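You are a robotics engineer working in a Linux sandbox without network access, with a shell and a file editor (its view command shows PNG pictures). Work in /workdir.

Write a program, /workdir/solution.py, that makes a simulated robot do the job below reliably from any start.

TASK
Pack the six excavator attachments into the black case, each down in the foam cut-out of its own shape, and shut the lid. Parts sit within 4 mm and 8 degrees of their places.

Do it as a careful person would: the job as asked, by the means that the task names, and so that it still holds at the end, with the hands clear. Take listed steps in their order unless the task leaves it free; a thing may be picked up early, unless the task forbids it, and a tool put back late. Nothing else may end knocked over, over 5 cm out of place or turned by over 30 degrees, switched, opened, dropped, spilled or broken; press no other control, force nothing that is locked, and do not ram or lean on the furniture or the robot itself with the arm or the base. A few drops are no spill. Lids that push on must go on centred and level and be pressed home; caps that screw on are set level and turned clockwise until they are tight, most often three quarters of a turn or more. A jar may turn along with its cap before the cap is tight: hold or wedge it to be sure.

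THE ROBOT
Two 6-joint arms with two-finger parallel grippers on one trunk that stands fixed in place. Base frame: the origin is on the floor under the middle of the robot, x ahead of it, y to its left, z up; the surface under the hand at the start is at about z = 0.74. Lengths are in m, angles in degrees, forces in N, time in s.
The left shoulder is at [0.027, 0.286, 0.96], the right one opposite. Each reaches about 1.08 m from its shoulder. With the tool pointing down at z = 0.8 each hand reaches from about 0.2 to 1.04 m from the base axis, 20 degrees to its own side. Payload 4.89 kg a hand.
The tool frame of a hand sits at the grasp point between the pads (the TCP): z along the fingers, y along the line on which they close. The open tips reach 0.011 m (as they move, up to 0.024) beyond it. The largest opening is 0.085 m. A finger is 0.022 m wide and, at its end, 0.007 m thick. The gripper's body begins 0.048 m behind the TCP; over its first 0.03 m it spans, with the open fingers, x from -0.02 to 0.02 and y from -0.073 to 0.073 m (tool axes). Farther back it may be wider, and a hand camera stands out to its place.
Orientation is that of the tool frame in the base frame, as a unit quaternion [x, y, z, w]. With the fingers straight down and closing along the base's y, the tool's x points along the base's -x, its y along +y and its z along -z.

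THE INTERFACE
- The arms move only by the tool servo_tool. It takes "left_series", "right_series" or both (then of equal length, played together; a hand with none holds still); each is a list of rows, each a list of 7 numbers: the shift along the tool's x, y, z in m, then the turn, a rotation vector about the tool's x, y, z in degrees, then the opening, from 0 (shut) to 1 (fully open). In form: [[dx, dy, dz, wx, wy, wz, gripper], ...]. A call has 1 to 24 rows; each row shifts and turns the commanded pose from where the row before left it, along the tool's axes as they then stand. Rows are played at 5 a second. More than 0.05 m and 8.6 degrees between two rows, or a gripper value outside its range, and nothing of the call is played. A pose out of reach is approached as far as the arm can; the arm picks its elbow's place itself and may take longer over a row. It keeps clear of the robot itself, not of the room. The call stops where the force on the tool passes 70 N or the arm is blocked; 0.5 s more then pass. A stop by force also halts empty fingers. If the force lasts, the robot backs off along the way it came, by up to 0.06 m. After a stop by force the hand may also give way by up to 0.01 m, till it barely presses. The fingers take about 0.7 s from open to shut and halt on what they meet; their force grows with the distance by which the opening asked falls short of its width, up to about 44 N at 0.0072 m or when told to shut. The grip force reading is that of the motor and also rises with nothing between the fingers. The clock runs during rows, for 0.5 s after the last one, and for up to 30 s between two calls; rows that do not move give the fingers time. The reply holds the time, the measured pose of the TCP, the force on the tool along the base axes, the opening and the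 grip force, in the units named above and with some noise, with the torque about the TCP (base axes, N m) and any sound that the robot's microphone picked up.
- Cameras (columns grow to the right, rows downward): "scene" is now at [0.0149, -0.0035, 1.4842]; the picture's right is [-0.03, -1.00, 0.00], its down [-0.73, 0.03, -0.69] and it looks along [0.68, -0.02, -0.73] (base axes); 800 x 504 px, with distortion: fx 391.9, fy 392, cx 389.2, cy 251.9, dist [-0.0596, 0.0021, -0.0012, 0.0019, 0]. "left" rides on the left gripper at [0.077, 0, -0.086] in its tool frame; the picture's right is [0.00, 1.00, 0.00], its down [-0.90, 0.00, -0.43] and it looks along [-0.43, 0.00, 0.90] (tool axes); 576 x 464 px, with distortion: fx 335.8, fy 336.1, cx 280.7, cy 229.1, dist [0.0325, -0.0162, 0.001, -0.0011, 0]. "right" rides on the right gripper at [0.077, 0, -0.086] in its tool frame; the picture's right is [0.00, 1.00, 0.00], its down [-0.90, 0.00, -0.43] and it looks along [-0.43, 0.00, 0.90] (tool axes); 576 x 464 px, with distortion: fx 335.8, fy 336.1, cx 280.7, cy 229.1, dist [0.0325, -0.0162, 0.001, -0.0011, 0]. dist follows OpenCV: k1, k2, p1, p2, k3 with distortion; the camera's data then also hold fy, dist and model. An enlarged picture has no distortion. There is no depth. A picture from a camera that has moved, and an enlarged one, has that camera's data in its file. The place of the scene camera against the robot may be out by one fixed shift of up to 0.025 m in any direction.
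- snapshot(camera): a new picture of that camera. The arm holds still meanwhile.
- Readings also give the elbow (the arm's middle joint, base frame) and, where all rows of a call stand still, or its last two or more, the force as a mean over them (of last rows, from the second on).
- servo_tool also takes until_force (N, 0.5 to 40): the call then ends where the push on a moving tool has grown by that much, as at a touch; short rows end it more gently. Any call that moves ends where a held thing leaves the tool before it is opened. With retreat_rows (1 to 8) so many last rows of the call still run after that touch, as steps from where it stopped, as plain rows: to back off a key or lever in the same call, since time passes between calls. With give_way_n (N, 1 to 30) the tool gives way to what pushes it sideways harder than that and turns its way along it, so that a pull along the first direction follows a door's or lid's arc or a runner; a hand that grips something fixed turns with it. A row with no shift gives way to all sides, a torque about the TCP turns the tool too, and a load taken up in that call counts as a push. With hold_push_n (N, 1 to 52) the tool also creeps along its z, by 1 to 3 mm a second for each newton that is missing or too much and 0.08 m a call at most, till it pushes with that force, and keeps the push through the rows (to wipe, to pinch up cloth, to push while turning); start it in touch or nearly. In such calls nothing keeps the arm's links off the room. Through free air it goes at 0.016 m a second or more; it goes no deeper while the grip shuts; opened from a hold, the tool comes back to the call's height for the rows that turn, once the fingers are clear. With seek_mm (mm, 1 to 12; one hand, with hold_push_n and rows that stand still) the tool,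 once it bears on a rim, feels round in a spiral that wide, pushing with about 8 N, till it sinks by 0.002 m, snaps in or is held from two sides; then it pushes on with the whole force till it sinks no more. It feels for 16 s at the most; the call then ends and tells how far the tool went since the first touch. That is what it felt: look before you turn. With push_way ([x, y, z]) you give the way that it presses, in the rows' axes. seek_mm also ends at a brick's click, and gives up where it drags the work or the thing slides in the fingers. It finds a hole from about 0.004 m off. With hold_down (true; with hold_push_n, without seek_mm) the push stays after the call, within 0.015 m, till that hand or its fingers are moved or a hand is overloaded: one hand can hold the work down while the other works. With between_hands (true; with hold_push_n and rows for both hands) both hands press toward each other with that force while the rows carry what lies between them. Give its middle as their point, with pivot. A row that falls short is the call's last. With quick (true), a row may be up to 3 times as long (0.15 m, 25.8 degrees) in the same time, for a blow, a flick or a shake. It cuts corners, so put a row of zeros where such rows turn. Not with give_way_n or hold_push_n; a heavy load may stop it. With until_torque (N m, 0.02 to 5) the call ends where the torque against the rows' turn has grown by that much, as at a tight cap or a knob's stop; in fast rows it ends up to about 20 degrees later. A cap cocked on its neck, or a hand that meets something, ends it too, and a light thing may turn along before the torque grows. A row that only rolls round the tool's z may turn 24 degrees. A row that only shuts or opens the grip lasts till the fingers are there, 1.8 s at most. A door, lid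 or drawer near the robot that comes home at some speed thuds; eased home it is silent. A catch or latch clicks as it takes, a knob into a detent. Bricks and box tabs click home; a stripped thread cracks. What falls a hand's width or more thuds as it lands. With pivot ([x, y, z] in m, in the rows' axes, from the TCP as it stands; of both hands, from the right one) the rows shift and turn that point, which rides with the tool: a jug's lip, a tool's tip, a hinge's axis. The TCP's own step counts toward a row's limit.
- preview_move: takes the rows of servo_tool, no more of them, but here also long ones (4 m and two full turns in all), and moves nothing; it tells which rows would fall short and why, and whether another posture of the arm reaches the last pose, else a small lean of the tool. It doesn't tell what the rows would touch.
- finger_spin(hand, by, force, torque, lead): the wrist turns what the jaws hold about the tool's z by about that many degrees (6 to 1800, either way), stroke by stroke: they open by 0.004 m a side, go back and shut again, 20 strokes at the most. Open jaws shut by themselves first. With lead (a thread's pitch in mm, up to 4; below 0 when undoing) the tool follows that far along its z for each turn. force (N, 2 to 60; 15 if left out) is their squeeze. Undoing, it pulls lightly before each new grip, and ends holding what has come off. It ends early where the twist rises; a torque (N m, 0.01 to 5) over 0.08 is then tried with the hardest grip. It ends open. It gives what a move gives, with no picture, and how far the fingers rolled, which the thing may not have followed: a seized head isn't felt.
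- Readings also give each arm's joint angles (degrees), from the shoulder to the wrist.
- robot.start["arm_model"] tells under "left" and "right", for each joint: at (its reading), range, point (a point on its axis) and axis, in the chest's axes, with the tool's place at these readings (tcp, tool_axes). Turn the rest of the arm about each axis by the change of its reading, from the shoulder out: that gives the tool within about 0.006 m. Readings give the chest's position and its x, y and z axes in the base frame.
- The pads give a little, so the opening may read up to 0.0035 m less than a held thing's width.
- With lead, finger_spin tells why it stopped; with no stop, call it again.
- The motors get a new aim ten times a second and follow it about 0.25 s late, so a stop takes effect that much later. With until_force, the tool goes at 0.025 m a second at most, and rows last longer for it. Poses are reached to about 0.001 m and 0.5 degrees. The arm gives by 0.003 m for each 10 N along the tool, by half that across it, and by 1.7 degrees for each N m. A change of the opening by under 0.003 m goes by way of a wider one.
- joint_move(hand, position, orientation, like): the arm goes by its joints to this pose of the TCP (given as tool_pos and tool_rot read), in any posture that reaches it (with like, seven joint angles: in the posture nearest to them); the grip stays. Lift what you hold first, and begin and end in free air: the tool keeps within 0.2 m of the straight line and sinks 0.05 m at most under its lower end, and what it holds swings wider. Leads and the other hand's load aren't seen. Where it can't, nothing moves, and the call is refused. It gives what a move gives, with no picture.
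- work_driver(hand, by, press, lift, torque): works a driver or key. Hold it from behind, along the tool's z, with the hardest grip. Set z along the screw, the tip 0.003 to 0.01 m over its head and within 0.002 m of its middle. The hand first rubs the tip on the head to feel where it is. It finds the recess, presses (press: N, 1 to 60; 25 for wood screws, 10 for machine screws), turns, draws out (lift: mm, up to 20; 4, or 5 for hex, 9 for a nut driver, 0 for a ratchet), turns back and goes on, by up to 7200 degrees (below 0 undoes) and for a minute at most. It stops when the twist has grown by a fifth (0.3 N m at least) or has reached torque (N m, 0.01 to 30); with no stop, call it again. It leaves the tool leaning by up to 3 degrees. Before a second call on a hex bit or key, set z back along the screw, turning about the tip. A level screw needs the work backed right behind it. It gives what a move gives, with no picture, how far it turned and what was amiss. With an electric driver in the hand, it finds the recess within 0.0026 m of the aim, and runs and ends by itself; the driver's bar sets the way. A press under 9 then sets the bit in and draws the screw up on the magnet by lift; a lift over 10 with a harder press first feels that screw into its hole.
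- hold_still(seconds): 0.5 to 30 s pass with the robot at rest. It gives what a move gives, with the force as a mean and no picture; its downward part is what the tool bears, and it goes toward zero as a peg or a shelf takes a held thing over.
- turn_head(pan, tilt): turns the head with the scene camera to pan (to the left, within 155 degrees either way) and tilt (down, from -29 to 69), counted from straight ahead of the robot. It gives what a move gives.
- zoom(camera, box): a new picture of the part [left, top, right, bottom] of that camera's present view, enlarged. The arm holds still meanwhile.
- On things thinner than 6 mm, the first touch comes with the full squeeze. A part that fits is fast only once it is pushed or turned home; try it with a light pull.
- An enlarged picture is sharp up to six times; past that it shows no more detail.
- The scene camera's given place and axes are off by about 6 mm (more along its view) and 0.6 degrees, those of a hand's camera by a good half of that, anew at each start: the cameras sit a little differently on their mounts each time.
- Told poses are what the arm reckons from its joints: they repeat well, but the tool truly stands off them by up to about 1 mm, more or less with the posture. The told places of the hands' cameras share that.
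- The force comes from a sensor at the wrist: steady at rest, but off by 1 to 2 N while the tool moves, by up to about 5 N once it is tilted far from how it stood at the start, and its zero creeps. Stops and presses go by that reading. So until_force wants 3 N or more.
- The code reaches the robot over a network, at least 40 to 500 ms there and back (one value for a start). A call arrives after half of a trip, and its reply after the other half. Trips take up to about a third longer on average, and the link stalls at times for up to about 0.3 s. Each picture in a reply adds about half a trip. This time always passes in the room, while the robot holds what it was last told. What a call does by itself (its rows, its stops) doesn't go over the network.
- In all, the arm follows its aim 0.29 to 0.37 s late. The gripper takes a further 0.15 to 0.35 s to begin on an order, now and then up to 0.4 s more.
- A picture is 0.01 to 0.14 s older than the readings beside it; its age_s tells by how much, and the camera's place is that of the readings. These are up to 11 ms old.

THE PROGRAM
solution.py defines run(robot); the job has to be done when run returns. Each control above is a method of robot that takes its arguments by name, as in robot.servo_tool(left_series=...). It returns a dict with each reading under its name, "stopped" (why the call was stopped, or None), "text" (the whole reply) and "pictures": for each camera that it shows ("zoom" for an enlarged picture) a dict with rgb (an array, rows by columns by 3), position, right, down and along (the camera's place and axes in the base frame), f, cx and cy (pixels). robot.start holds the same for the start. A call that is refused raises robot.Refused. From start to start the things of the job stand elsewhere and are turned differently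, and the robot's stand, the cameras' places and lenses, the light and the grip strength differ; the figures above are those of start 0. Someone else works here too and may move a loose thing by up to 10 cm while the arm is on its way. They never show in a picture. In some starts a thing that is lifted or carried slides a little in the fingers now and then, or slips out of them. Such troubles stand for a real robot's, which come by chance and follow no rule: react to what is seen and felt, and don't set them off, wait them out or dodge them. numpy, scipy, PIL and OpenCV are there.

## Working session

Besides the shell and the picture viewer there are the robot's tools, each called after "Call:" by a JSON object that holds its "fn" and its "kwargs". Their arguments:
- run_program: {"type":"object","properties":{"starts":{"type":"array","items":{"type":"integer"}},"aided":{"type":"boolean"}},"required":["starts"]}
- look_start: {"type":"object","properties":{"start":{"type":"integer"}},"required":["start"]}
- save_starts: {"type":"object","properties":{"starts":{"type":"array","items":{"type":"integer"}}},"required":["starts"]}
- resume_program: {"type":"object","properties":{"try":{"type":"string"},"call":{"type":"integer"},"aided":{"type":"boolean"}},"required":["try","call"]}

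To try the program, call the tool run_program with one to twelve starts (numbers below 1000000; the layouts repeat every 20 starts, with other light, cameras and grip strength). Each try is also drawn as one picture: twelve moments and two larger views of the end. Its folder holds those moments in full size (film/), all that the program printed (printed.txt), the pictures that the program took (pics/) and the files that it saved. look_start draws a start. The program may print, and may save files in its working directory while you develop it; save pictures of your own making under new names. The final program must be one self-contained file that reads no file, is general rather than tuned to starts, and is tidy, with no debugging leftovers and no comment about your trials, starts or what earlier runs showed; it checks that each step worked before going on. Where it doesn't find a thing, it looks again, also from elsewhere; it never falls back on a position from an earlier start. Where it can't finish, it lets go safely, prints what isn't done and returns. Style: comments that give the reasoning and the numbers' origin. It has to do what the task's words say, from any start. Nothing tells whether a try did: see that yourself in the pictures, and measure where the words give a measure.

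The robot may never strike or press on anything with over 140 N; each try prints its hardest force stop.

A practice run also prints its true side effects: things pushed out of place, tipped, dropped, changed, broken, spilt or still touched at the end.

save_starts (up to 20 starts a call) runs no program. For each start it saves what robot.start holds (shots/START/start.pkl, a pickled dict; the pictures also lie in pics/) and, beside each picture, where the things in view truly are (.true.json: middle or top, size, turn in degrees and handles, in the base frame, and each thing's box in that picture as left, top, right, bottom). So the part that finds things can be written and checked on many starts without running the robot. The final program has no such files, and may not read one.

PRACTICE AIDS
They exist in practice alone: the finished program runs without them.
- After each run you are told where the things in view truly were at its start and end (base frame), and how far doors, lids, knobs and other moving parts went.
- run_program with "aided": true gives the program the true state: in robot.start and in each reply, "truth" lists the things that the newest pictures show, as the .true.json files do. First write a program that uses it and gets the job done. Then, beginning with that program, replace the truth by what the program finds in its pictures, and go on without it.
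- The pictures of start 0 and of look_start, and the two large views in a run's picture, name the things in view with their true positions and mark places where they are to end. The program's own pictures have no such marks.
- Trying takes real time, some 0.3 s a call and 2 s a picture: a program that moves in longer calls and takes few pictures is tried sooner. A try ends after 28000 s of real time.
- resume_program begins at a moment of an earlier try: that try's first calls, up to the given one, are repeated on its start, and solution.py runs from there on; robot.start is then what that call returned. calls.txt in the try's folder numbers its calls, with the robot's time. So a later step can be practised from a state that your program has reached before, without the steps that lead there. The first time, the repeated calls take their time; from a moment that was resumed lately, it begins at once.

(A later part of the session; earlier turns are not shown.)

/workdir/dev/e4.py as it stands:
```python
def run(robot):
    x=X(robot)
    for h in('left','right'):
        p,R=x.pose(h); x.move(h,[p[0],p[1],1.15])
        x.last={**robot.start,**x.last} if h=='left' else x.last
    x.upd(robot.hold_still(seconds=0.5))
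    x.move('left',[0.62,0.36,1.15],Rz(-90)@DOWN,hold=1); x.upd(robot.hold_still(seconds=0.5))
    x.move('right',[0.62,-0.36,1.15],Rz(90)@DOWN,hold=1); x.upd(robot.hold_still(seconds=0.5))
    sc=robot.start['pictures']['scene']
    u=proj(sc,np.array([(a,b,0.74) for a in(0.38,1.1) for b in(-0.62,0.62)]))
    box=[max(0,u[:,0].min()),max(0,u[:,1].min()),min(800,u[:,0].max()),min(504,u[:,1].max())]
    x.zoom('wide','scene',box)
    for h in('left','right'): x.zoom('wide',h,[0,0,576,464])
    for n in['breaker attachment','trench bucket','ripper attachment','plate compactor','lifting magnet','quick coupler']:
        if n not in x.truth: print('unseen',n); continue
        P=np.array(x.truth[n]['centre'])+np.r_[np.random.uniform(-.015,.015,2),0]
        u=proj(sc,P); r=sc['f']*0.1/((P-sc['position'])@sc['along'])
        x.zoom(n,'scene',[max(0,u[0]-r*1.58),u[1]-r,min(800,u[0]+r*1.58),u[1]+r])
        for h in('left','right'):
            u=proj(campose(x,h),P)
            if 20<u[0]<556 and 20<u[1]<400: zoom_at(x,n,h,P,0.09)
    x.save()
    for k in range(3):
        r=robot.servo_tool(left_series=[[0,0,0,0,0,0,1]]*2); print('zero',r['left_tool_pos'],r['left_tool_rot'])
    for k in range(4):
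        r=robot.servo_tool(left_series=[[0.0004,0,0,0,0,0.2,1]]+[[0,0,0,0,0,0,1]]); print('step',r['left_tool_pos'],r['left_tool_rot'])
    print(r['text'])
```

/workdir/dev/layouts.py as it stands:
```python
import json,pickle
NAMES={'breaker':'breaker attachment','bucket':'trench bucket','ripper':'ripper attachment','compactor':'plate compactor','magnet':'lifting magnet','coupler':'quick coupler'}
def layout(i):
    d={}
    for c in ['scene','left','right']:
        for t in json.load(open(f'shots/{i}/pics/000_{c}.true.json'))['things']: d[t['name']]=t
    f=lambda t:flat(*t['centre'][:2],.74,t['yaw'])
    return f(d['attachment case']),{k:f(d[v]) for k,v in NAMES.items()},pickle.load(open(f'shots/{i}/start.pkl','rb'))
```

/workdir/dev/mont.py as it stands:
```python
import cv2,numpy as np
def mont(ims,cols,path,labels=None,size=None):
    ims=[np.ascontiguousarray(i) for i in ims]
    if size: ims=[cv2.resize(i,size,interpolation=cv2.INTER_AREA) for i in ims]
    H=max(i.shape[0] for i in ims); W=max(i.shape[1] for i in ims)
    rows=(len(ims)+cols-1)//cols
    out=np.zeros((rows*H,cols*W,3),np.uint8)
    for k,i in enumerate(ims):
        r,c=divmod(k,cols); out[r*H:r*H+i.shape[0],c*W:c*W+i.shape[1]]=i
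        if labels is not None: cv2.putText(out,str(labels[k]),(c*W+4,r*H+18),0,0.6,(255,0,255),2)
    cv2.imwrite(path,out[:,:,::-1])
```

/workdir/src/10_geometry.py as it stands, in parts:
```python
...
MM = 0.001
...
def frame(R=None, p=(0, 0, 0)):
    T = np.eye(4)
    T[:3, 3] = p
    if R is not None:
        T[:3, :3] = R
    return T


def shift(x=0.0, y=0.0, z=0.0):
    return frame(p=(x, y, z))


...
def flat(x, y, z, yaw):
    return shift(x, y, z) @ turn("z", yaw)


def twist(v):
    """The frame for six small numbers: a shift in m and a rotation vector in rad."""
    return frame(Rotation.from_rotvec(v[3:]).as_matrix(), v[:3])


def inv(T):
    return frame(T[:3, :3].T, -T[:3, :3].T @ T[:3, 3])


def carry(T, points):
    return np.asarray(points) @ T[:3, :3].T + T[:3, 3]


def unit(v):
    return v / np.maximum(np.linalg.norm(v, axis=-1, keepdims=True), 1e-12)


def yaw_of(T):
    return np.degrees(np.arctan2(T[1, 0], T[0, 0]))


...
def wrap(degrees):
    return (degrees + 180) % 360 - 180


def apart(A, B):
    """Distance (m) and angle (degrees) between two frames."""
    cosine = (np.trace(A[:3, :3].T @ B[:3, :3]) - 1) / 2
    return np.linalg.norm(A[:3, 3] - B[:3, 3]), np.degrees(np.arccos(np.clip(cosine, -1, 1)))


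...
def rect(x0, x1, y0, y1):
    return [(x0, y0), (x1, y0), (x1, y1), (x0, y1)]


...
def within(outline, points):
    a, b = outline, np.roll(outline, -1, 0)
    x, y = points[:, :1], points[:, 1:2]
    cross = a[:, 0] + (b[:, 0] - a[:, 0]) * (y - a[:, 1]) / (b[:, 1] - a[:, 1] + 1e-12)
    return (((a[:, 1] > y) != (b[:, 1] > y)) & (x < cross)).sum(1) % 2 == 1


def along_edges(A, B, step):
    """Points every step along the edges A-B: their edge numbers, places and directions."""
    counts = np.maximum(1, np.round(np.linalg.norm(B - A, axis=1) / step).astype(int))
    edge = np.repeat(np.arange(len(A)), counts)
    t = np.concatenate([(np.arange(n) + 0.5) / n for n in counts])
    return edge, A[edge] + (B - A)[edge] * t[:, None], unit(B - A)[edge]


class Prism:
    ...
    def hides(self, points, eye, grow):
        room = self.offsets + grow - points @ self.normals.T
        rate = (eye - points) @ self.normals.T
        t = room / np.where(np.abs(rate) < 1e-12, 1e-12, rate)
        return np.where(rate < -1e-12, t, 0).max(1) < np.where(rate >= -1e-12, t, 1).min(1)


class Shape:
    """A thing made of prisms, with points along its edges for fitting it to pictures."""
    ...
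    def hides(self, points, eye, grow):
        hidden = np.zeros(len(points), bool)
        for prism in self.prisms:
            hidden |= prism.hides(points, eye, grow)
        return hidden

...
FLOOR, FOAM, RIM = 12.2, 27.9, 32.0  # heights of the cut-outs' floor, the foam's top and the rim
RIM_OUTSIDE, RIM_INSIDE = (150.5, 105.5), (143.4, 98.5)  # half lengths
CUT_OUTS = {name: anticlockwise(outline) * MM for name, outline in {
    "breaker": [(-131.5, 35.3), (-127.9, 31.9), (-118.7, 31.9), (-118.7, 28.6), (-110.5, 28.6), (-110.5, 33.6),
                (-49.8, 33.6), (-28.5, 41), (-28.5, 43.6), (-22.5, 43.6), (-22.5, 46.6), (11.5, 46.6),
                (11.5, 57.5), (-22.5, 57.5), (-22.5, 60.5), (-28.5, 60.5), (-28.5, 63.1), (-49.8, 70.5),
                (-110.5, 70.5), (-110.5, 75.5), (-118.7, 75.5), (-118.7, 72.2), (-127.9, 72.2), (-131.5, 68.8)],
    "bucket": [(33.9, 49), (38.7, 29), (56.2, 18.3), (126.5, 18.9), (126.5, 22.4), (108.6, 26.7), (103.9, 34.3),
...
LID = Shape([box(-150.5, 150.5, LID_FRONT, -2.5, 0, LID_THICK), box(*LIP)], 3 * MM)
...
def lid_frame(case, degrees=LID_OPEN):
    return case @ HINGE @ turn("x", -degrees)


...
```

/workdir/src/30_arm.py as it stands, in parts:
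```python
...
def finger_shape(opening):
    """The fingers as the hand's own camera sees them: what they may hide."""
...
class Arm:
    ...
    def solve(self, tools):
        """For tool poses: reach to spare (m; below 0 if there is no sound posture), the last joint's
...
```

View /workdir/tmp/a.png

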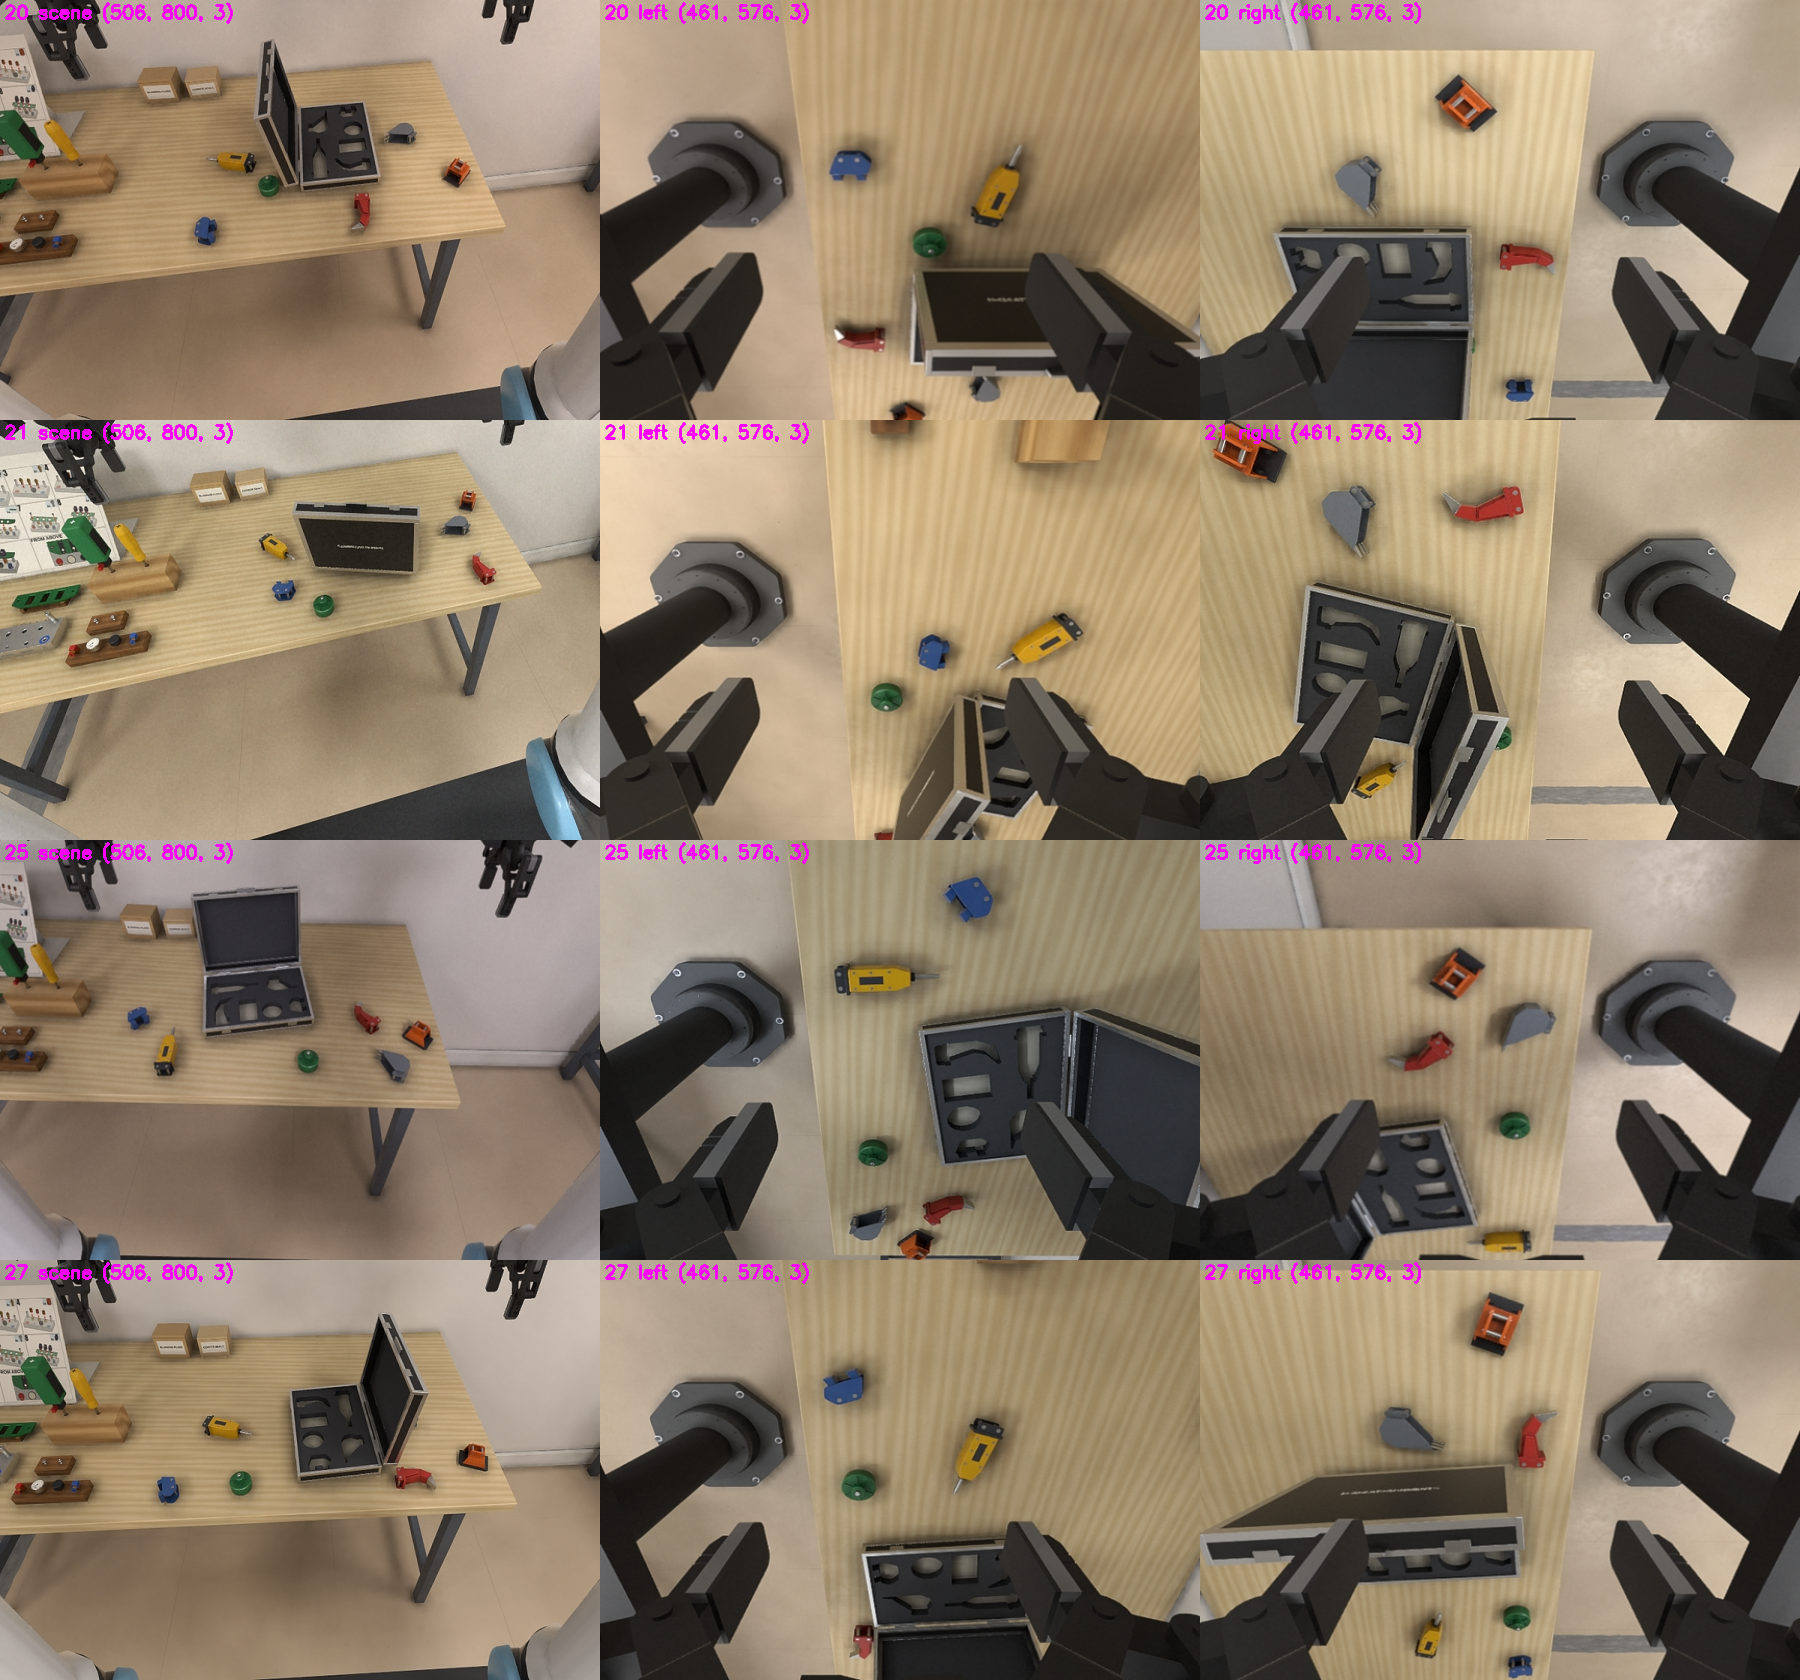

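View /workdir/tmp/b.png

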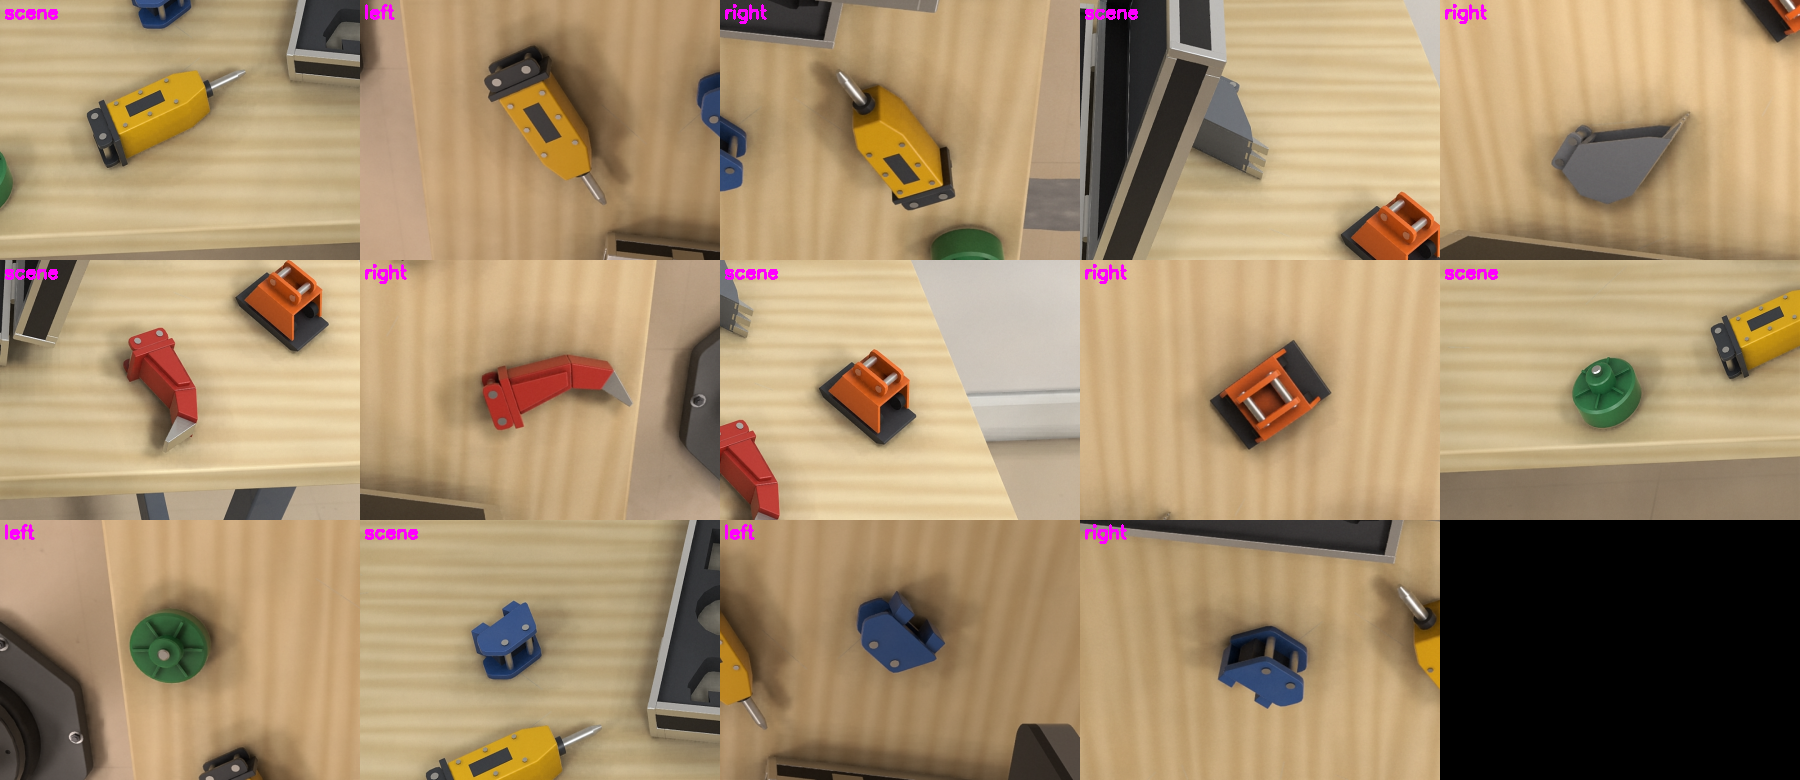

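```bash
cd /workdir && cat > src/20_vision.py <<'E'


# ------------------------------------------------------------------ pictures

def told_pose(picture):
    axes = np.c_[picture["right"], picture["down"], picture["along"]]
    return frame(Rotation.from_matrix(axes).as_matrix(), picture["position"])


class Camera:
    """A camera's lens, its told place on its carrier, and the measured correction of that place."""

    def __init__(self, name, picture, carrier=np.eye(4)):
        self.name = name
        self.f, self.centre = picture["f"], np.array([picture["cx"], picture["cy"]])
        self.size = np.array(picture["rgb"].shape[1::-1])
        self.mount = inv(carrier) @ told_pose(picture)
        self.fix = np.eye(4)

    def box(self, carrier, points):
        """The part of the picture that holds these points; all of it if they are None or out of sight."""
        whole = [0, 0, *self.size.tolist()]
        if points is None:
            return whole
        p = carry(inv(carrier @ self.mount), points)
        pixels = p[:, :2] / np.maximum(p[:, 2:], 0.02) * self.f + self.centre
        lo, hi = np.clip(pixels.min(0) - 12, 0, self.size), np.clip(pixels.max(0) + 12, 0, self.size)
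        return np.r_[lo, hi].astype(int).tolist() if (hi - lo).min() > 50 else whole


class View:
    """An enlarged picture (these have no distortion). own lists what of the robot stands in it."""

    def __init__(self, picture, camera, own=()):
        self.camera, self.own = camera, list(own)
        self.rgb, self.told = picture["rgb"], told_pose(picture)
        self.f, self.centre = picture["f"], np.array([picture["cx"], picture["cy"]])
        self.size = np.array(self.rgb.shape[1::-1])
        # The square root evens out the contrast of edges in light and in shade.
        self.smooth = cv2.GaussianBlur(np.sqrt(self.rgb.astype(np.float32) / 255 + 0.01), (0, 0), 0.7)
        self.wood = wood_tone(tones(self.rgb[::4, ::4]))

    @property
    def pose(self):
        return self.told @ self.camera.fix

    def pixels(self, seen):
        """Pixels of points given in the camera's frame, and whether they are in the picture."""
        pixels = seen[:, :2] / np.maximum(seen[:, 2:], 1e-3) * self.f + self.centre
        return pixels, ((pixels > 3) & (pixels < self.size - 4)).all(1) & (seen[:, 2] > 0.02)

    def find_edges(self, pixels, normals, signs, reach):
        """How far along its normal, within reach pixels, each point has an edge, and how strong that is."""
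        steps = np.arange(-reach - 1, reach + 1.01, 0.5)
        lines = pixels[:, None] + normals[:, None] * steps[:, None]
        tangents = (normals[:, ::-1] * (1, -1))[:, None]
        profile = sum(cv2.remap(self.smooth, (lines + k * tangents).astype(np.float32), None, cv2.INTER_LINEAR,
                                borderMode=cv2.BORDER_REPLICATE) for k in range(-2, 3)) / 5
        slope, steps = profile[:, 2:] - profile[:, :-2], steps[2:-2]
        contrast = np.sqrt((slope ** 2).mean(2)) * (signs[:, None] * slope.sum(2) >= 0)
        before, peak, after = contrast[:, :-2], contrast[:, 1:-1], contrast[:, 2:]
        # 0.006 is just above the grain; a near edge is preferred to a somewhat stronger one farther off.
        merit = ((peak > before) & (peak >= after) & (peak > 0.006)) * peak ** 0.7 * np.exp(-1.65 * (steps / reach) ** 2)
        best = np.arange(len(pixels)), merit.argmax(1)
        a, b, c = before[best], peak[best], after[best]
        offset = steps[best[1]] + 0.25 * (a - c) / np.minimum(a - 2 * b + c, -1e-9)
        return np.where(merit[best] > 0, offset, 0), np.minimum(1, b / 0.035) * (merit[best] > 0)


# Colours are told by log(R/G) and log(B/G), which shade does not change. The paints' hues (degrees,
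# in that plane, about grey), their tolerance and their least strength were read off pictures.
PAINTS = {"red": (-9, 17, 0.45), "orange": (-47, 17, 0.7), "yellow": (-80, 15, 0.8), "green": (-146, 30, 0.35),
          "blue": (130, 30, 0.3)}
WOOD_TO_GREY = np.array([-0.11, 0.26])


def tones(rgb):
    r, g, b = np.moveaxis(np.log(rgb.astype(np.float32) + 4), -1, 0)
    return np.stack([r - g, b - g, g], -1)


def wood_tone(tone):
    """The table's tone in a picture; it stands in for the camera's white balance and exposure."""
    wood = (np.abs(tone[..., 0] - 0.13) < 0.14) & (np.abs(tone[..., 1] + 0.31) < 0.16) & (tone[..., 2] > 4.2)
    return np.median(tone[wood], 0) if wood.mean() > 0.03 else np.r_[-WOOD_TO_GREY, 5.2]


def coloured(rgb, wood, colour):
    tone = tones(rgb) - wood
    off_grey = tone[..., :2] - WOOD_TO_GREY
    strength = np.linalg.norm(off_grey, axis=-1)
    if colour == "grey":  # nearer to grey than to the wood, or darker than any shadow on it
        nearer = tone[..., :2] @ WOOD_TO_GREY > 0.5 * WOOD_TO_GREY @ WOOD_TO_GREY
        return (nearer & (strength < 0.3) & (tone[..., 2] < -0.15)) | ((strength < 0.3) & (tone[..., 2] < -1.1))
    hue, tolerance, least = PAINTS[colour]
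    return (np.abs(wrap(np.degrees(np.arctan2(off_grey[..., 1], off_grey[..., 0])) - hue)) < tolerance) & (strength > least)


class Plan:
    """A picture redrawn from straight above, true to scale on the level z. Rows run along y."""

    def __init__(self, view, middle, half, z, cell, blockers=()):
        self.eye, self.z, self.cell = view.pose[:3, 3], z, cell
        self.corner = np.asarray(middle)[:2] - half
        x, y = np.meshgrid(*(self.corner[k] + np.arange(0, 2 * np.resize(half, 2)[k], cell) for k in (0, 1)))
        pixels, shown = view.pixels(carry(inv(view.pose), np.c_[x.ravel(), y.ravel(), np.full(x.size, z)]))
        self.rgb = cv2.remap(cv2.blur(view.rgb, (3, 3)), pixels.reshape(*x.shape, 2).astype(np.float32), None, cv2.INTER_LINEAR)
        hidden = np.zeros(x.shape, np.float32)
        for pose, shape in view.own + list(blockers):
            hidden += self.shadow(pose, shape.prisms, self.corner, x.shape)
        self.known = shown.reshape(x.shape) & (cv2.blur(hidden, (3, 3)) == 0)

    def cells(self, points, corner):
        """Where points appear on the level, in cells from corner."""
        d = points - self.eye
        return (self.eye[:2] + d[:, :2] * (self.z - self.eye[2]) / np.minimum(d[:, 2:], -0.003) - corner) / self.cell

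    def shadow(self, pose, prisms, corner, size):
        mask = np.zeros(size, np.float32)
        for prism in prisms:
            hull = cv2.convexHull(self.cells(carry(pose, prism.corners), corner).astype(np.float32))
            cv2.fillConvexPoly(mask, np.round(hull * 8).astype(np.int32), 1.0, shift=3)
        return mask


def overlap(image, template):
    return cv2.matchTemplate(image.astype(np.float32), template.astype(np.float32), cv2.TM_CCORR)


def leading(candidates, count, angle=20, distance=0.02):
    """The best few of (score, pose) that differ from each other."""
    kept = []
    for score, pose in sorted(candidates, key=lambda c: -c[0]):
        if all(d > distance or a > angle for d, a in (apart(pose, other) for _, other in kept)):
            kept.append((score, pose))
            if len(kept) == count:
                break
    return kept


# ------------------------------------------------------------------ fitting shapes to edges

class Foam:
    """The edges of the open case: its rim and the cut-outs that are still empty."""

    def __init__(self, names):
        self.names = list(names)
        loops = [(CUT_OUTS[name], z, name) for name in self.names for z in (FOAM, FLOOR)]
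        loops += [(np.array(rect(-x, x, -y, y)) * MM, RIM, name)
                  for name, (x, y) in (("inside", RIM_INSIDE), ("outside", RIM_OUTSIDE))]
        self.loops = []
        for outline, z, name in loops:
            corners = np.c_[outline, np.full(len(outline), z * MM)]
            self.loops.append((name, z, *along_edges(corners, np.roll(corners, -1, 0), 2 * MM)[1:]))

    def edges(self, eye):
        """As Shape.edges. Going out of a loop it gets darker from a cut-out's light floor, and lighter
        from its wall to the foam's top and from the foam to the rim."""
        found = []
        for name, z, points, ways in self.loops:
            rise = (eye - points) / (eye - points)[:, 2:]
            outward = rise[:, 0] * ways[:, 1] - rise[:, 1] * ways[:, 0]  # above 0: seen from outside the loop
            if name == "inside":
                seen, sign = outward > 0.02, 1
            elif name == "outside":
                seen, sign = outward < -0.02, 0
            elif z == FLOOR:
                seen, sign = (outward < -0.08) & within(CUT_OUTS[name], points + rise * (FOAM - FLOOR) * MM), -1
            else:
                seen, sign = (outward > 0.02) | (outward < -0.1), -np.sign(outward)
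            found.append((points[seen], ways[seen], np.ones(seen.sum()), (sign + 0 * outward)[seen]))
        return tuple(np.concatenate(column) for column in zip(*found))


# place(x) gives the shape's pose for the unknowns x; blockers are (pose, shape) that may hide it.
Sighting = namedtuple("Sighting", "view shape place blockers")
Fit = namedtuple("Fit", "pose support seen")  # support: the share of its seen edges that the picture bears out


def visible_edges(view_pose, shape, pose, blockers):
    eye = view_pose[:3, 3]
    edges = shape.edges(carry(inv(pose), eye))
    free = np.ones(len(edges[0]), bool)
    for where, blocker in blockers:
        free[free] = ~blocker.hides(carry(inv(where) @ pose, edges[0][free]), carry(inv(where), eye), 1.5 * MM)
    return [column[free] for column in edges]


def match_edges(sighting, x, reach):
    """For each seen edge point: its miss in m, the miss's slope by x, its weight, the edge's
    strength and the size of a pixel there."""
    view, pose = sighting.view, sighting.place(x)
    points, ways, weights, signs = visible_edges(view.pose, sighting.shape, pose, view.own + list(sighting.blockers))
    T = inv(view.pose) @ pose
    pixels, shown = view.pixels(carry(T, points))
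    if shown.sum() < 10:
        return np.zeros(0), np.zeros((0, len(x))), np.zeros(0), np.zeros(0), 0.0
    points, ways, weights, signs, pixels = (a[shown] for a in (points, ways, weights, signs, pixels))
    normals = unit(view.pixels(carry(T, points + 1e-4 * ways))[0] - pixels)[:, ::-1] * (-1, 1)
    scale = carry(T, points)[:, 2] / view.f
    offsets, strengths = view.find_edges(pixels, normals, signs, max(2.5, reach / np.median(scale)))
    slopes = [((view.pixels(carry(inv(view.pose) @ sighting.place(x + dx), points))[0] - pixels) * normals).sum(1)
              for dx in np.eye(len(x)) * 1e-6]
    return -offsets * scale, np.array(slopes).T * scale[:, None] / 1e-6, weights, strengths, np.median(scale)


def adjust(sightings, spread, reach):
    """The unknowns (each 0 within its spread beforehand) that best lay the shapes' edges on the pictures'.
    The search for edges narrows from reach to 1 mm. Also gives each sighting's support and seen edge points."""
    x = np.zeros(len(spread))
    for width in np.r_[np.geomspace(reach, 1 * MM, 2 + int(2.2 * np.log2(reach / MM))), 1 * MM]:
        matches = [match_edges(sighting, x, width) for sighting in sightings]
        dx = np.zeros(len(x))
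        for _ in range(4):
            A, b = np.diag(spread ** -2.0), x / spread ** 2
            for miss, slope, weight, strength, pixel in matches:
                # Neighbouring points err alike, so each counts as good to 0.5 mm only; far misses fade out.
                w = weight * strength / (1 + ((miss + slope @ dx) / max(0.45 * width, pixel)) ** 2) ** 2
                w = w / max(0.5 * MM, pixel) ** 2
                A, b = A + (slope.T * w) @ slope, b + slope.T @ (w * miss)
            dx = -np.linalg.solve(A, b)
        x = x + dx
    return x, [((weight * strength * (np.abs(miss + slope @ dx) < max(0.6 * MM, pixel))).sum() / max(weight.sum(), 30),
                len(miss)) for miss, slope, weight, strength, pixel in matches]


def spread(mm, degrees):
    return np.r_[np.resize(mm, 3) * MM, np.radians(np.resize(degrees, 3))]


def fit(view, shape, guess, freedom, reach, blockers=(), axes=None):
    """One shape's pose in one picture. It may move by about freedom along and about axes (its own if None)."""
    axes = guess if axes is None else axes
    held = inv(axes) @ guess

    def place(x):
        return axes @ twist(x) @ held
    x, [(support, seen)] = adjust([Sighting(view, shape, place, blockers)], freedom, reach)
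    return Fit(place(x), support, seen)


# ------------------------------------------------------------------ finding things

# The part of the table that the arms reach with the tool pointing down: middle and half lengths.
WORK_MIDDLE, WORK_HALF = np.array([0.72, 0.0]), np.array([0.4, 0.68])


def relief(grey, known, cell):
    """Brightness against that of the surroundings, about 2 cm around."""
    def blur(image):
        return cv2.GaussianBlur(image.astype(np.float32), (0, 0), 0.018 / cell)
    return np.clip(grey - blur(grey * known) / np.maximum(blur(known), 1e-3), -0.6, 0.6) * known


def find_case(view, foam, table_z, near=None):
    """Looks for the pattern of dark foam, bright rim and light cut-out floors, then fits their edges."""
    cell, half = 3 * MM, 0.2
    middle, reach = (WORK_MIDDLE, np.array([0.5, 0.6])) if near is None else (near[:2, 3], half + 0.14)
    plan = Plan(view, middle, reach, table_z + FOAM * MM, cell)
    image = relief(tones(plan.rgb)[..., 2], plan.known, cell)
    size = (int(2 * half / cell),) * 2
    candidates = []
    for yaw in np.arange(0, 360, 4) if near is None else yaw_of(near) + np.arange(-44, 45, 4):
        case = flat(*middle, table_z, yaw)

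        def drawn(outline, z):
            cells = plan.cells(carry(case, np.c_[outline, np.full(len(outline), z * MM)]), middle - half)
            return cv2.fillPoly(np.zeros(size, np.float32), [np.round(cells * 8).astype(np.int32)], 1.0, shift=3)
        whole, inside = (drawn(np.array(rect(-x, x, -y, y)) * MM, RIM) for x, y in (RIM_OUTSIDE, RIM_INSIDE))
        floors = sum(drawn(CUT_OUTS[name], FOAM) * drawn(CUT_OUTS[name], FLOOR) for name in foam.names)
        filled = sum(drawn(CUT_OUTS[name], FOAM) for name in CUT_OUTS if name not in foam.names)
        window = whole * (1 - filled)
        pattern = relief(whole - inside + 0.7 * floors, window > 0, cell)
        score = overlap(image, pattern) / np.sqrt((overlap(image ** 2, window) + 20) * (pattern ** 2).sum())
        _, best, _, at = cv2.minMaxLoc(score)
        candidates.append((best, flat(*(plan.corner + np.array(at) * cell + half), table_z, yaw)))
    # The height is left free: the head camera's told place may be out by 25 mm.
    fits = [fit(view, foam, pose, spread((20, 20, 20), (0.5, 0.5, 5)), 8 * MM, [(lid_frame(pose), LID)])
            for _, pose in leading(candidates, 3)]
    return max(fits, key=lambda f: f.support * min(f.seen, 400))


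def blobs(view, part, z, blockers, middle=WORK_MIDDLE, half=WORK_HALF):
    """Places where the picture has a patch of the part's colour and about its size, largest first."""
    cell = 2.5 * MM
    plan = Plan(view, middle, half, z, cell, blockers)
    mask = (coloured(plan.rgb, view.wood, part.colour) & plan.known).astype(np.uint8)
    mask = cv2.morphologyEx(cv2.morphologyEx(mask, cv2.MORPH_OPEN, np.ones((2, 2))), cv2.MORPH_CLOSE, np.ones((3, 3)))
    _, _, stats, centres = cv2.connectedComponentsWithStats(mask)
    area = stats[1:, cv2.CC_STAT_AREA] * cell ** 2
    # The parts cover 15 to 70 square cm, by the slant of the view.
    return [plan.corner + centres[1 + i] * cell for i in np.argsort(-area) if 6e-4 < area[i] < 1e-2]


def outline_matches(view, part, place, rests, blockers):
    """Slides the part's outline, in each of the poses rests, over its colour near place: (likeness, pose).
    Likeness is 1 where outline and patch cover each other exactly."""
    cell, half, slack = 1.5 * MM, 0.095, 0.035
    z = np.mean([carry(rest, part.shape.corners)[:, 2].mean() for rest in rests])
    plan = Plan(view, place, half + slack, z, cell, blockers)
    paint, bare = (coloured(plan.rgb, view.wood, colour) & plan.known for colour in (part.colour, "grey"))
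    size = (int(2 * half / cell),) * 2
    matches = []
    for rest in rests:
        pose = shift(*place) @ rest
        painted, steel = (plan.shadow(pose, [p for p in part.shape.prisms if p.painted == kind], place - half, size)
                          for kind in (True, False))
        whole = np.maximum(painted, steel)
        if part.colour == "grey":
            painted, steel = whole, 0 * steel
        on_steel = overlap(bare, steel)
        patch = overlap(paint, cv2.dilate(whole, np.ones((21, 21))))  # paint up to 15 mm outside counts against it
        # What is hidden counts a quarter against it, so that an outline cannot win by lying out of sight.
        outline = overlap(0.25 + 0.75 * plan.known, whole)
        _, best, _, at = cv2.minMaxLoc(2 * (overlap(paint, painted) + on_steel) / (outline + patch + on_steel))
        matches.append((best, shift(*(np.array(at) * cell - slack)) @ pose))
    return matches


Find = namedtuple("Find", "pose likeness support")


def find_part(view, part, place, level, blockers):
    """The part's pose near place, standing as it does in the case, on a surface at the height level."""
    span = 360 if len(part.turns) == 1 else part.turns[1]
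    rests = [flat(0, 0, level, yaw) for yaw in np.arange(0, span, 7.5)]
    matches = leading(outline_matches(view, part, place, rests, blockers), 3)
    finds = []
    for likeness, pose in matches:
        if likeness > max(0.5, matches[0][0] - 0.08):
            result = fit(view, part.shape, pose, spread((8, 8, 0.5), (0.3, 0.3, 8)), 4 * MM, blockers)
            finds.append(Find(result.pose, likeness, result.support))
    return max(finds, key=lambda f: f.likeness + f.support, default=None)
E
cat > dev/v1.py <<'E'
import sys,time,pickle; sys.path.insert(0,'dev')
from mont import mont
for f in('src/10_geometry.py','src/20_vision.py','src/30_arm.py','dev/layouts.py'): exec(open(f).read())
def mkview(l,s):
    c=l['src']; tool=lambda r:frame(Rotation.from_quat(r[c+'_tool_rot']).as_matrix(),r[c+'_tool_pos'])
    if c=='scene': return View(l['pic'],Camera(c,l['pic']))
    return View(l['pic'],Camera(c,l['pic']),[(tool(l['read']),finger_shape(l['read'][c+'_opening']))])
def overlay(v,items,im=None):
    im=v.rgb.copy() if im is None else im
    for shape,pose,bl in items:
        P=visible_edges(v.pose,shape,pose,v.own+list(bl))[0]; u,ok=v.pixels(carry(inv(v.pose)@pose,P))
        for q in u[ok]: cv2.circle(im,tuple(np.round(q*8).astype(int)),5,(0,255,255),-1,cv2.LINE_AA,3)
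    return im
if __name__=='__main__':
  for i in range(20,30):
    L=pickle.load(open(f'runs/005_start{i}/log.pkl','rb')); case,P,s=layout(i%20); out=[]
    for l in L[:3]:
        v=mkview(l,s); t=time.time(); r=find_case(v,Foam(CUT_OUTS),.74); d=inv(case)@r.pose
        out.append(f"{l['src'][0]} sup {r.support:.2f} n {r.seen:4d} d {np.round((r.pose[:3,3]-case[:3,3])*1000).astype(int)} {yaw_of(d):.1f}".ljust(50))
    print(i,*out,round(time.time()-t,1))
E
python3 dev/v1.py
```

```text
20 s sup 0.75 n 1395 d [29 -5 -9] 0.1                 l sup 0.26 n  934 d [  3 -30  -8] -179.7           r sup 0.88 n 1120 d [1 0 0] -0.2                   0.3
21 s sup 0.23 n 1547 d [  0   7 -20] -178.8           l sup 0.33 n  310 d [ 74 -35  18] -151.7           r sup 0.89 n 1000 d [-4 -4 -5] 0.6                 0.3
22 s sup 0.82 n 1349 d [ 1 17 14] 0.1                 l sup 0.81 n 1218 d [ 1 -2 -8] 0.2                 r sup 0.26 n  492 d [-31 -63  25] 0.3              0.3
23 s sup 0.86 n 1549 d [10 -5 13] -0.6                l sup 0.84 n 1608 d [ 4  0 -4] -0.1                r sup 0.79 n 1487 d [-3  3 -6] -0.2                0.3
24 s sup 0.82 n 1460 d [ 2 -4 17] 0.4                 l sup 0.21 n  442 d [  48 -118  -10] -90.0         r sup 0.82 n 1389 d [ 3 -3  2] 0.2                 0.4
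25 s sup 0.78 n 1477 d [19 11  1] -0.2                l sup 0.76 n 1260 d [ 2 -3  2] -0.3                r sup 0.75 n  859 d [-1  7 -7] -0.0                0.3
26 s sup 0.84 n 1511 d [16 14  7] -0.4                l sup 0.80 n 1044 d [3 1 8] -0.2                   r sup 0.76 n 1435 d [ 5 -1 -4] -0.5                0.4
27 s sup 0.81 n 1562 d [17 -3 15] -0.2                l sup 0.78 n 1347 d [-4 -5 -3] -0.5                r sup 0.14 n 1383 d [ 26 -72 -19] 179.2            0.3
28 s sup 0.81 n 1586 d [ 2 17  4] 0.0                 l sup 0.75 n 1258 d [ 5  3 -3] 0.5                 r sup 0.22 n 1399 d [-16 -25 -17] 180.0            0.3
29 s sup 0.84 n 1554 d [ 2 -4  6] 0.7                 l sup 0.87 n 1343 d [-5  4  5] 0.1                 r sup 0.84 n  954 d [ 6 -6 -1] 0.0                 0.3
```

```bash
cd /workdir && cat > dev/v2.py <<'E'
exec(open('dev/v1.py').read().split("if __name__")[0])
BASE=Shape(BASE_BOXES[:1]+BASE_BOXES[1:],1)
for i in range(20,30):
    L=pickle.load(open(f'runs/005_start{i}/log.pkl','rb')); case,P,s=layout(i%20)
    for l in L[:3]:
        v=mkview(l,s); r=find_case(v,Foam(CUT_OUTS),.74)
        if r.support>0.5: v.camera.fix=inv(v.told)@case@inv(r.pose)@v.told if l['src']=='scene' else np.eye(4)
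        out=[];t=time.time()
        for part in PARTS:
            bl=[(lid_frame(case),LID),(case,BASE)]
            o=''
            for b in blobs(v,part,.765,bl)[:4]:
                f=find_part(v,part,b,.74,bl)
                if f:
                    e=np.linalg.norm(f.pose[:2,3]-P[part.name][:2,3])*1000; a=min(abs(wrap(yaw_of(inv(P[part.name])@f.pose)+t)) for t in part.turns)*(part.name!='magnet')
                    o+=f" {f.likeness*100:.0f}/{f.support*100:.0f}"+(f"(X{e:.0f},{a:.0f})" if e>20 or a>8 else '')
            out.append((part.name[:4]+o).ljust(22))
        print(i,l['src'][0],*out,round(time.time()-t,1))
E
python3 dev/v2.py
```

```text
20 s comp 75/77             brea 86/73             buck 71/37(X419,160) 90/77 82/28(X1029,123) ripp 83/72             coup 89/77             magn 92/87             1.9
20 l comp                   brea 90/70             buck 72/0              ripp 79/67             coup 88/90             magn 92/78             1.1
20 r comp 81/79             brea                   buck 91/73             ripp 91/74             coup                   magn                   0.7
21 s comp 61/66(X32,87)     brea 76/39(X491,5) 79/84 buck 72/45(X375,159) 67/64(X278,180) 89/74(X35,5) 54/89(X496,52) ripp 85/76(X32,1)      coup 87/85             magn 91/89 78/38(X738,0) 2.4
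21 l comp                   brea 86/81             buck                   ripp                   coup 89/90             magn 89/84             0.8
21 r comp 84/74             brea 79/80             buck 92/83 68/75(X620,121) ripp 91/83             coup                   magn 71/88             1.5
22 s comp 78/79             brea 87/77 70/30(X566,80) buck 72/44(X380,88) 81/83 74/41(X1006,127) ripp 84/77             coup 88/79             magn 92/87             2.2
22 l comp                   brea 77/72             buck 58/42(X363,71)    ripp                   coup 85/82             magn 90/82             1.0
22 r comp 82/86             brea 84/79             buck 94/62 52/79(X511,151) 53/0(X630,16) ripp 90/68             coup 83/76             magn                   1.6
23 s comp 78/76             brea 82/50             buck 90/76 74/28(X363,86) 76/43(X176,56) ripp 89/71             coup 89/77             magn 92/82             1.9
23 l comp 59/66             brea 82/74             buck 51/11(X805,129) 54/62(X225,15) 59/79(X366,180) ripp 54/54             coup 86/66             magn 90/83             1.8
23 r comp 76/73             brea                   buck 94/75             ripp 90/73             coup                   magn                   0.9
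24 s comp 77/77             brea 75/31(X547,45) 83/71 buck 74/37(X339,59) 88/84 50/17(X1112,129) ripp 83/74             coup 88/77             magn 92/92             2.4
24 l comp                   brea 81/74             buck                   ripp                   coup 91/81             magn 90/83             0.9
24 r comp 75/72             brea                   buck 84/71(X738,30) 93/49 ripp 87/67             coup                   magn 87/93             1.0
25 s comp 76/79             brea 79/53             buck 74/37(X187,103) 90/68 72/28(X462,60) ripp 85/70             coup 86/78             magn 90/87             1.9
25 l comp                   brea 86/82             buck 68/82(X262,8) 61/37(X9,11) ripp 88/79             coup 89/85             magn 91/91             1.3
25 r comp 78/81             brea                   buck 91/62             ripp 86/63             coup                   magn 88/85             0.7
26 s comp 68/61             brea 75/39(X611,50) 78/76 buck 84/22(X1086,94) 70/45(X477,135) 82/77 ripp 81/72             coup 87/81             magn 87/88             2.5
26 l comp                   brea 86/64             buck                   ripp                   coup 90/87             magn 91/89             0.6
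26 r comp 81/81             brea 86/69             buck 72/97(X799,91) 91/67 79/45(X579,8) ripp 91/72             coup                   magn 85/93             1.4
27 s comp 77/82             brea 83/76 70/33(X458,37) buck 72/44(X348,148) 82/34(X988,172) ripp 82/81             coup 89/81             magn 90/89             1.8
27 l comp                   brea 87/75             buck 76/0(X208,156)    ripp                   coup 87/85             magn 89/85             0.9
27 r comp 81/89             brea 77/58             buck 72/0(X597,44) 92/74 ripp 88/71             coup                   magn 87/92             1.1
28 s comp 82/70             brea 85/75             buck 74/40(X333,177) 94/82 77/16(X528,148) ripp 89/78             coup 90/81             magn 91/90             1.8
28 l comp                   brea 88/80             buck 69/55(X388,57) 57/87(X399,141) ripp                   coup 89/94             magn 93/89             1.2
28 r comp 81/76             brea                   buck 92/79             ripp 90/74             coup                   magn                   0.6
29 s comp 78/74             brea 83/74             buck 73/43(X293,55) 91/72 76/25(X579,106) ripp 86/71             coup 87/81             magn 89/90             2.0
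29 l comp                   brea 84/84             buck 95/81             ripp 74/68             coup 74/92             magn 97/99             1.2
29 r comp 78/86             brea                   buck 89/61 65/98(X316,132) ripp 81/73             coup                   magn                   1.0
```

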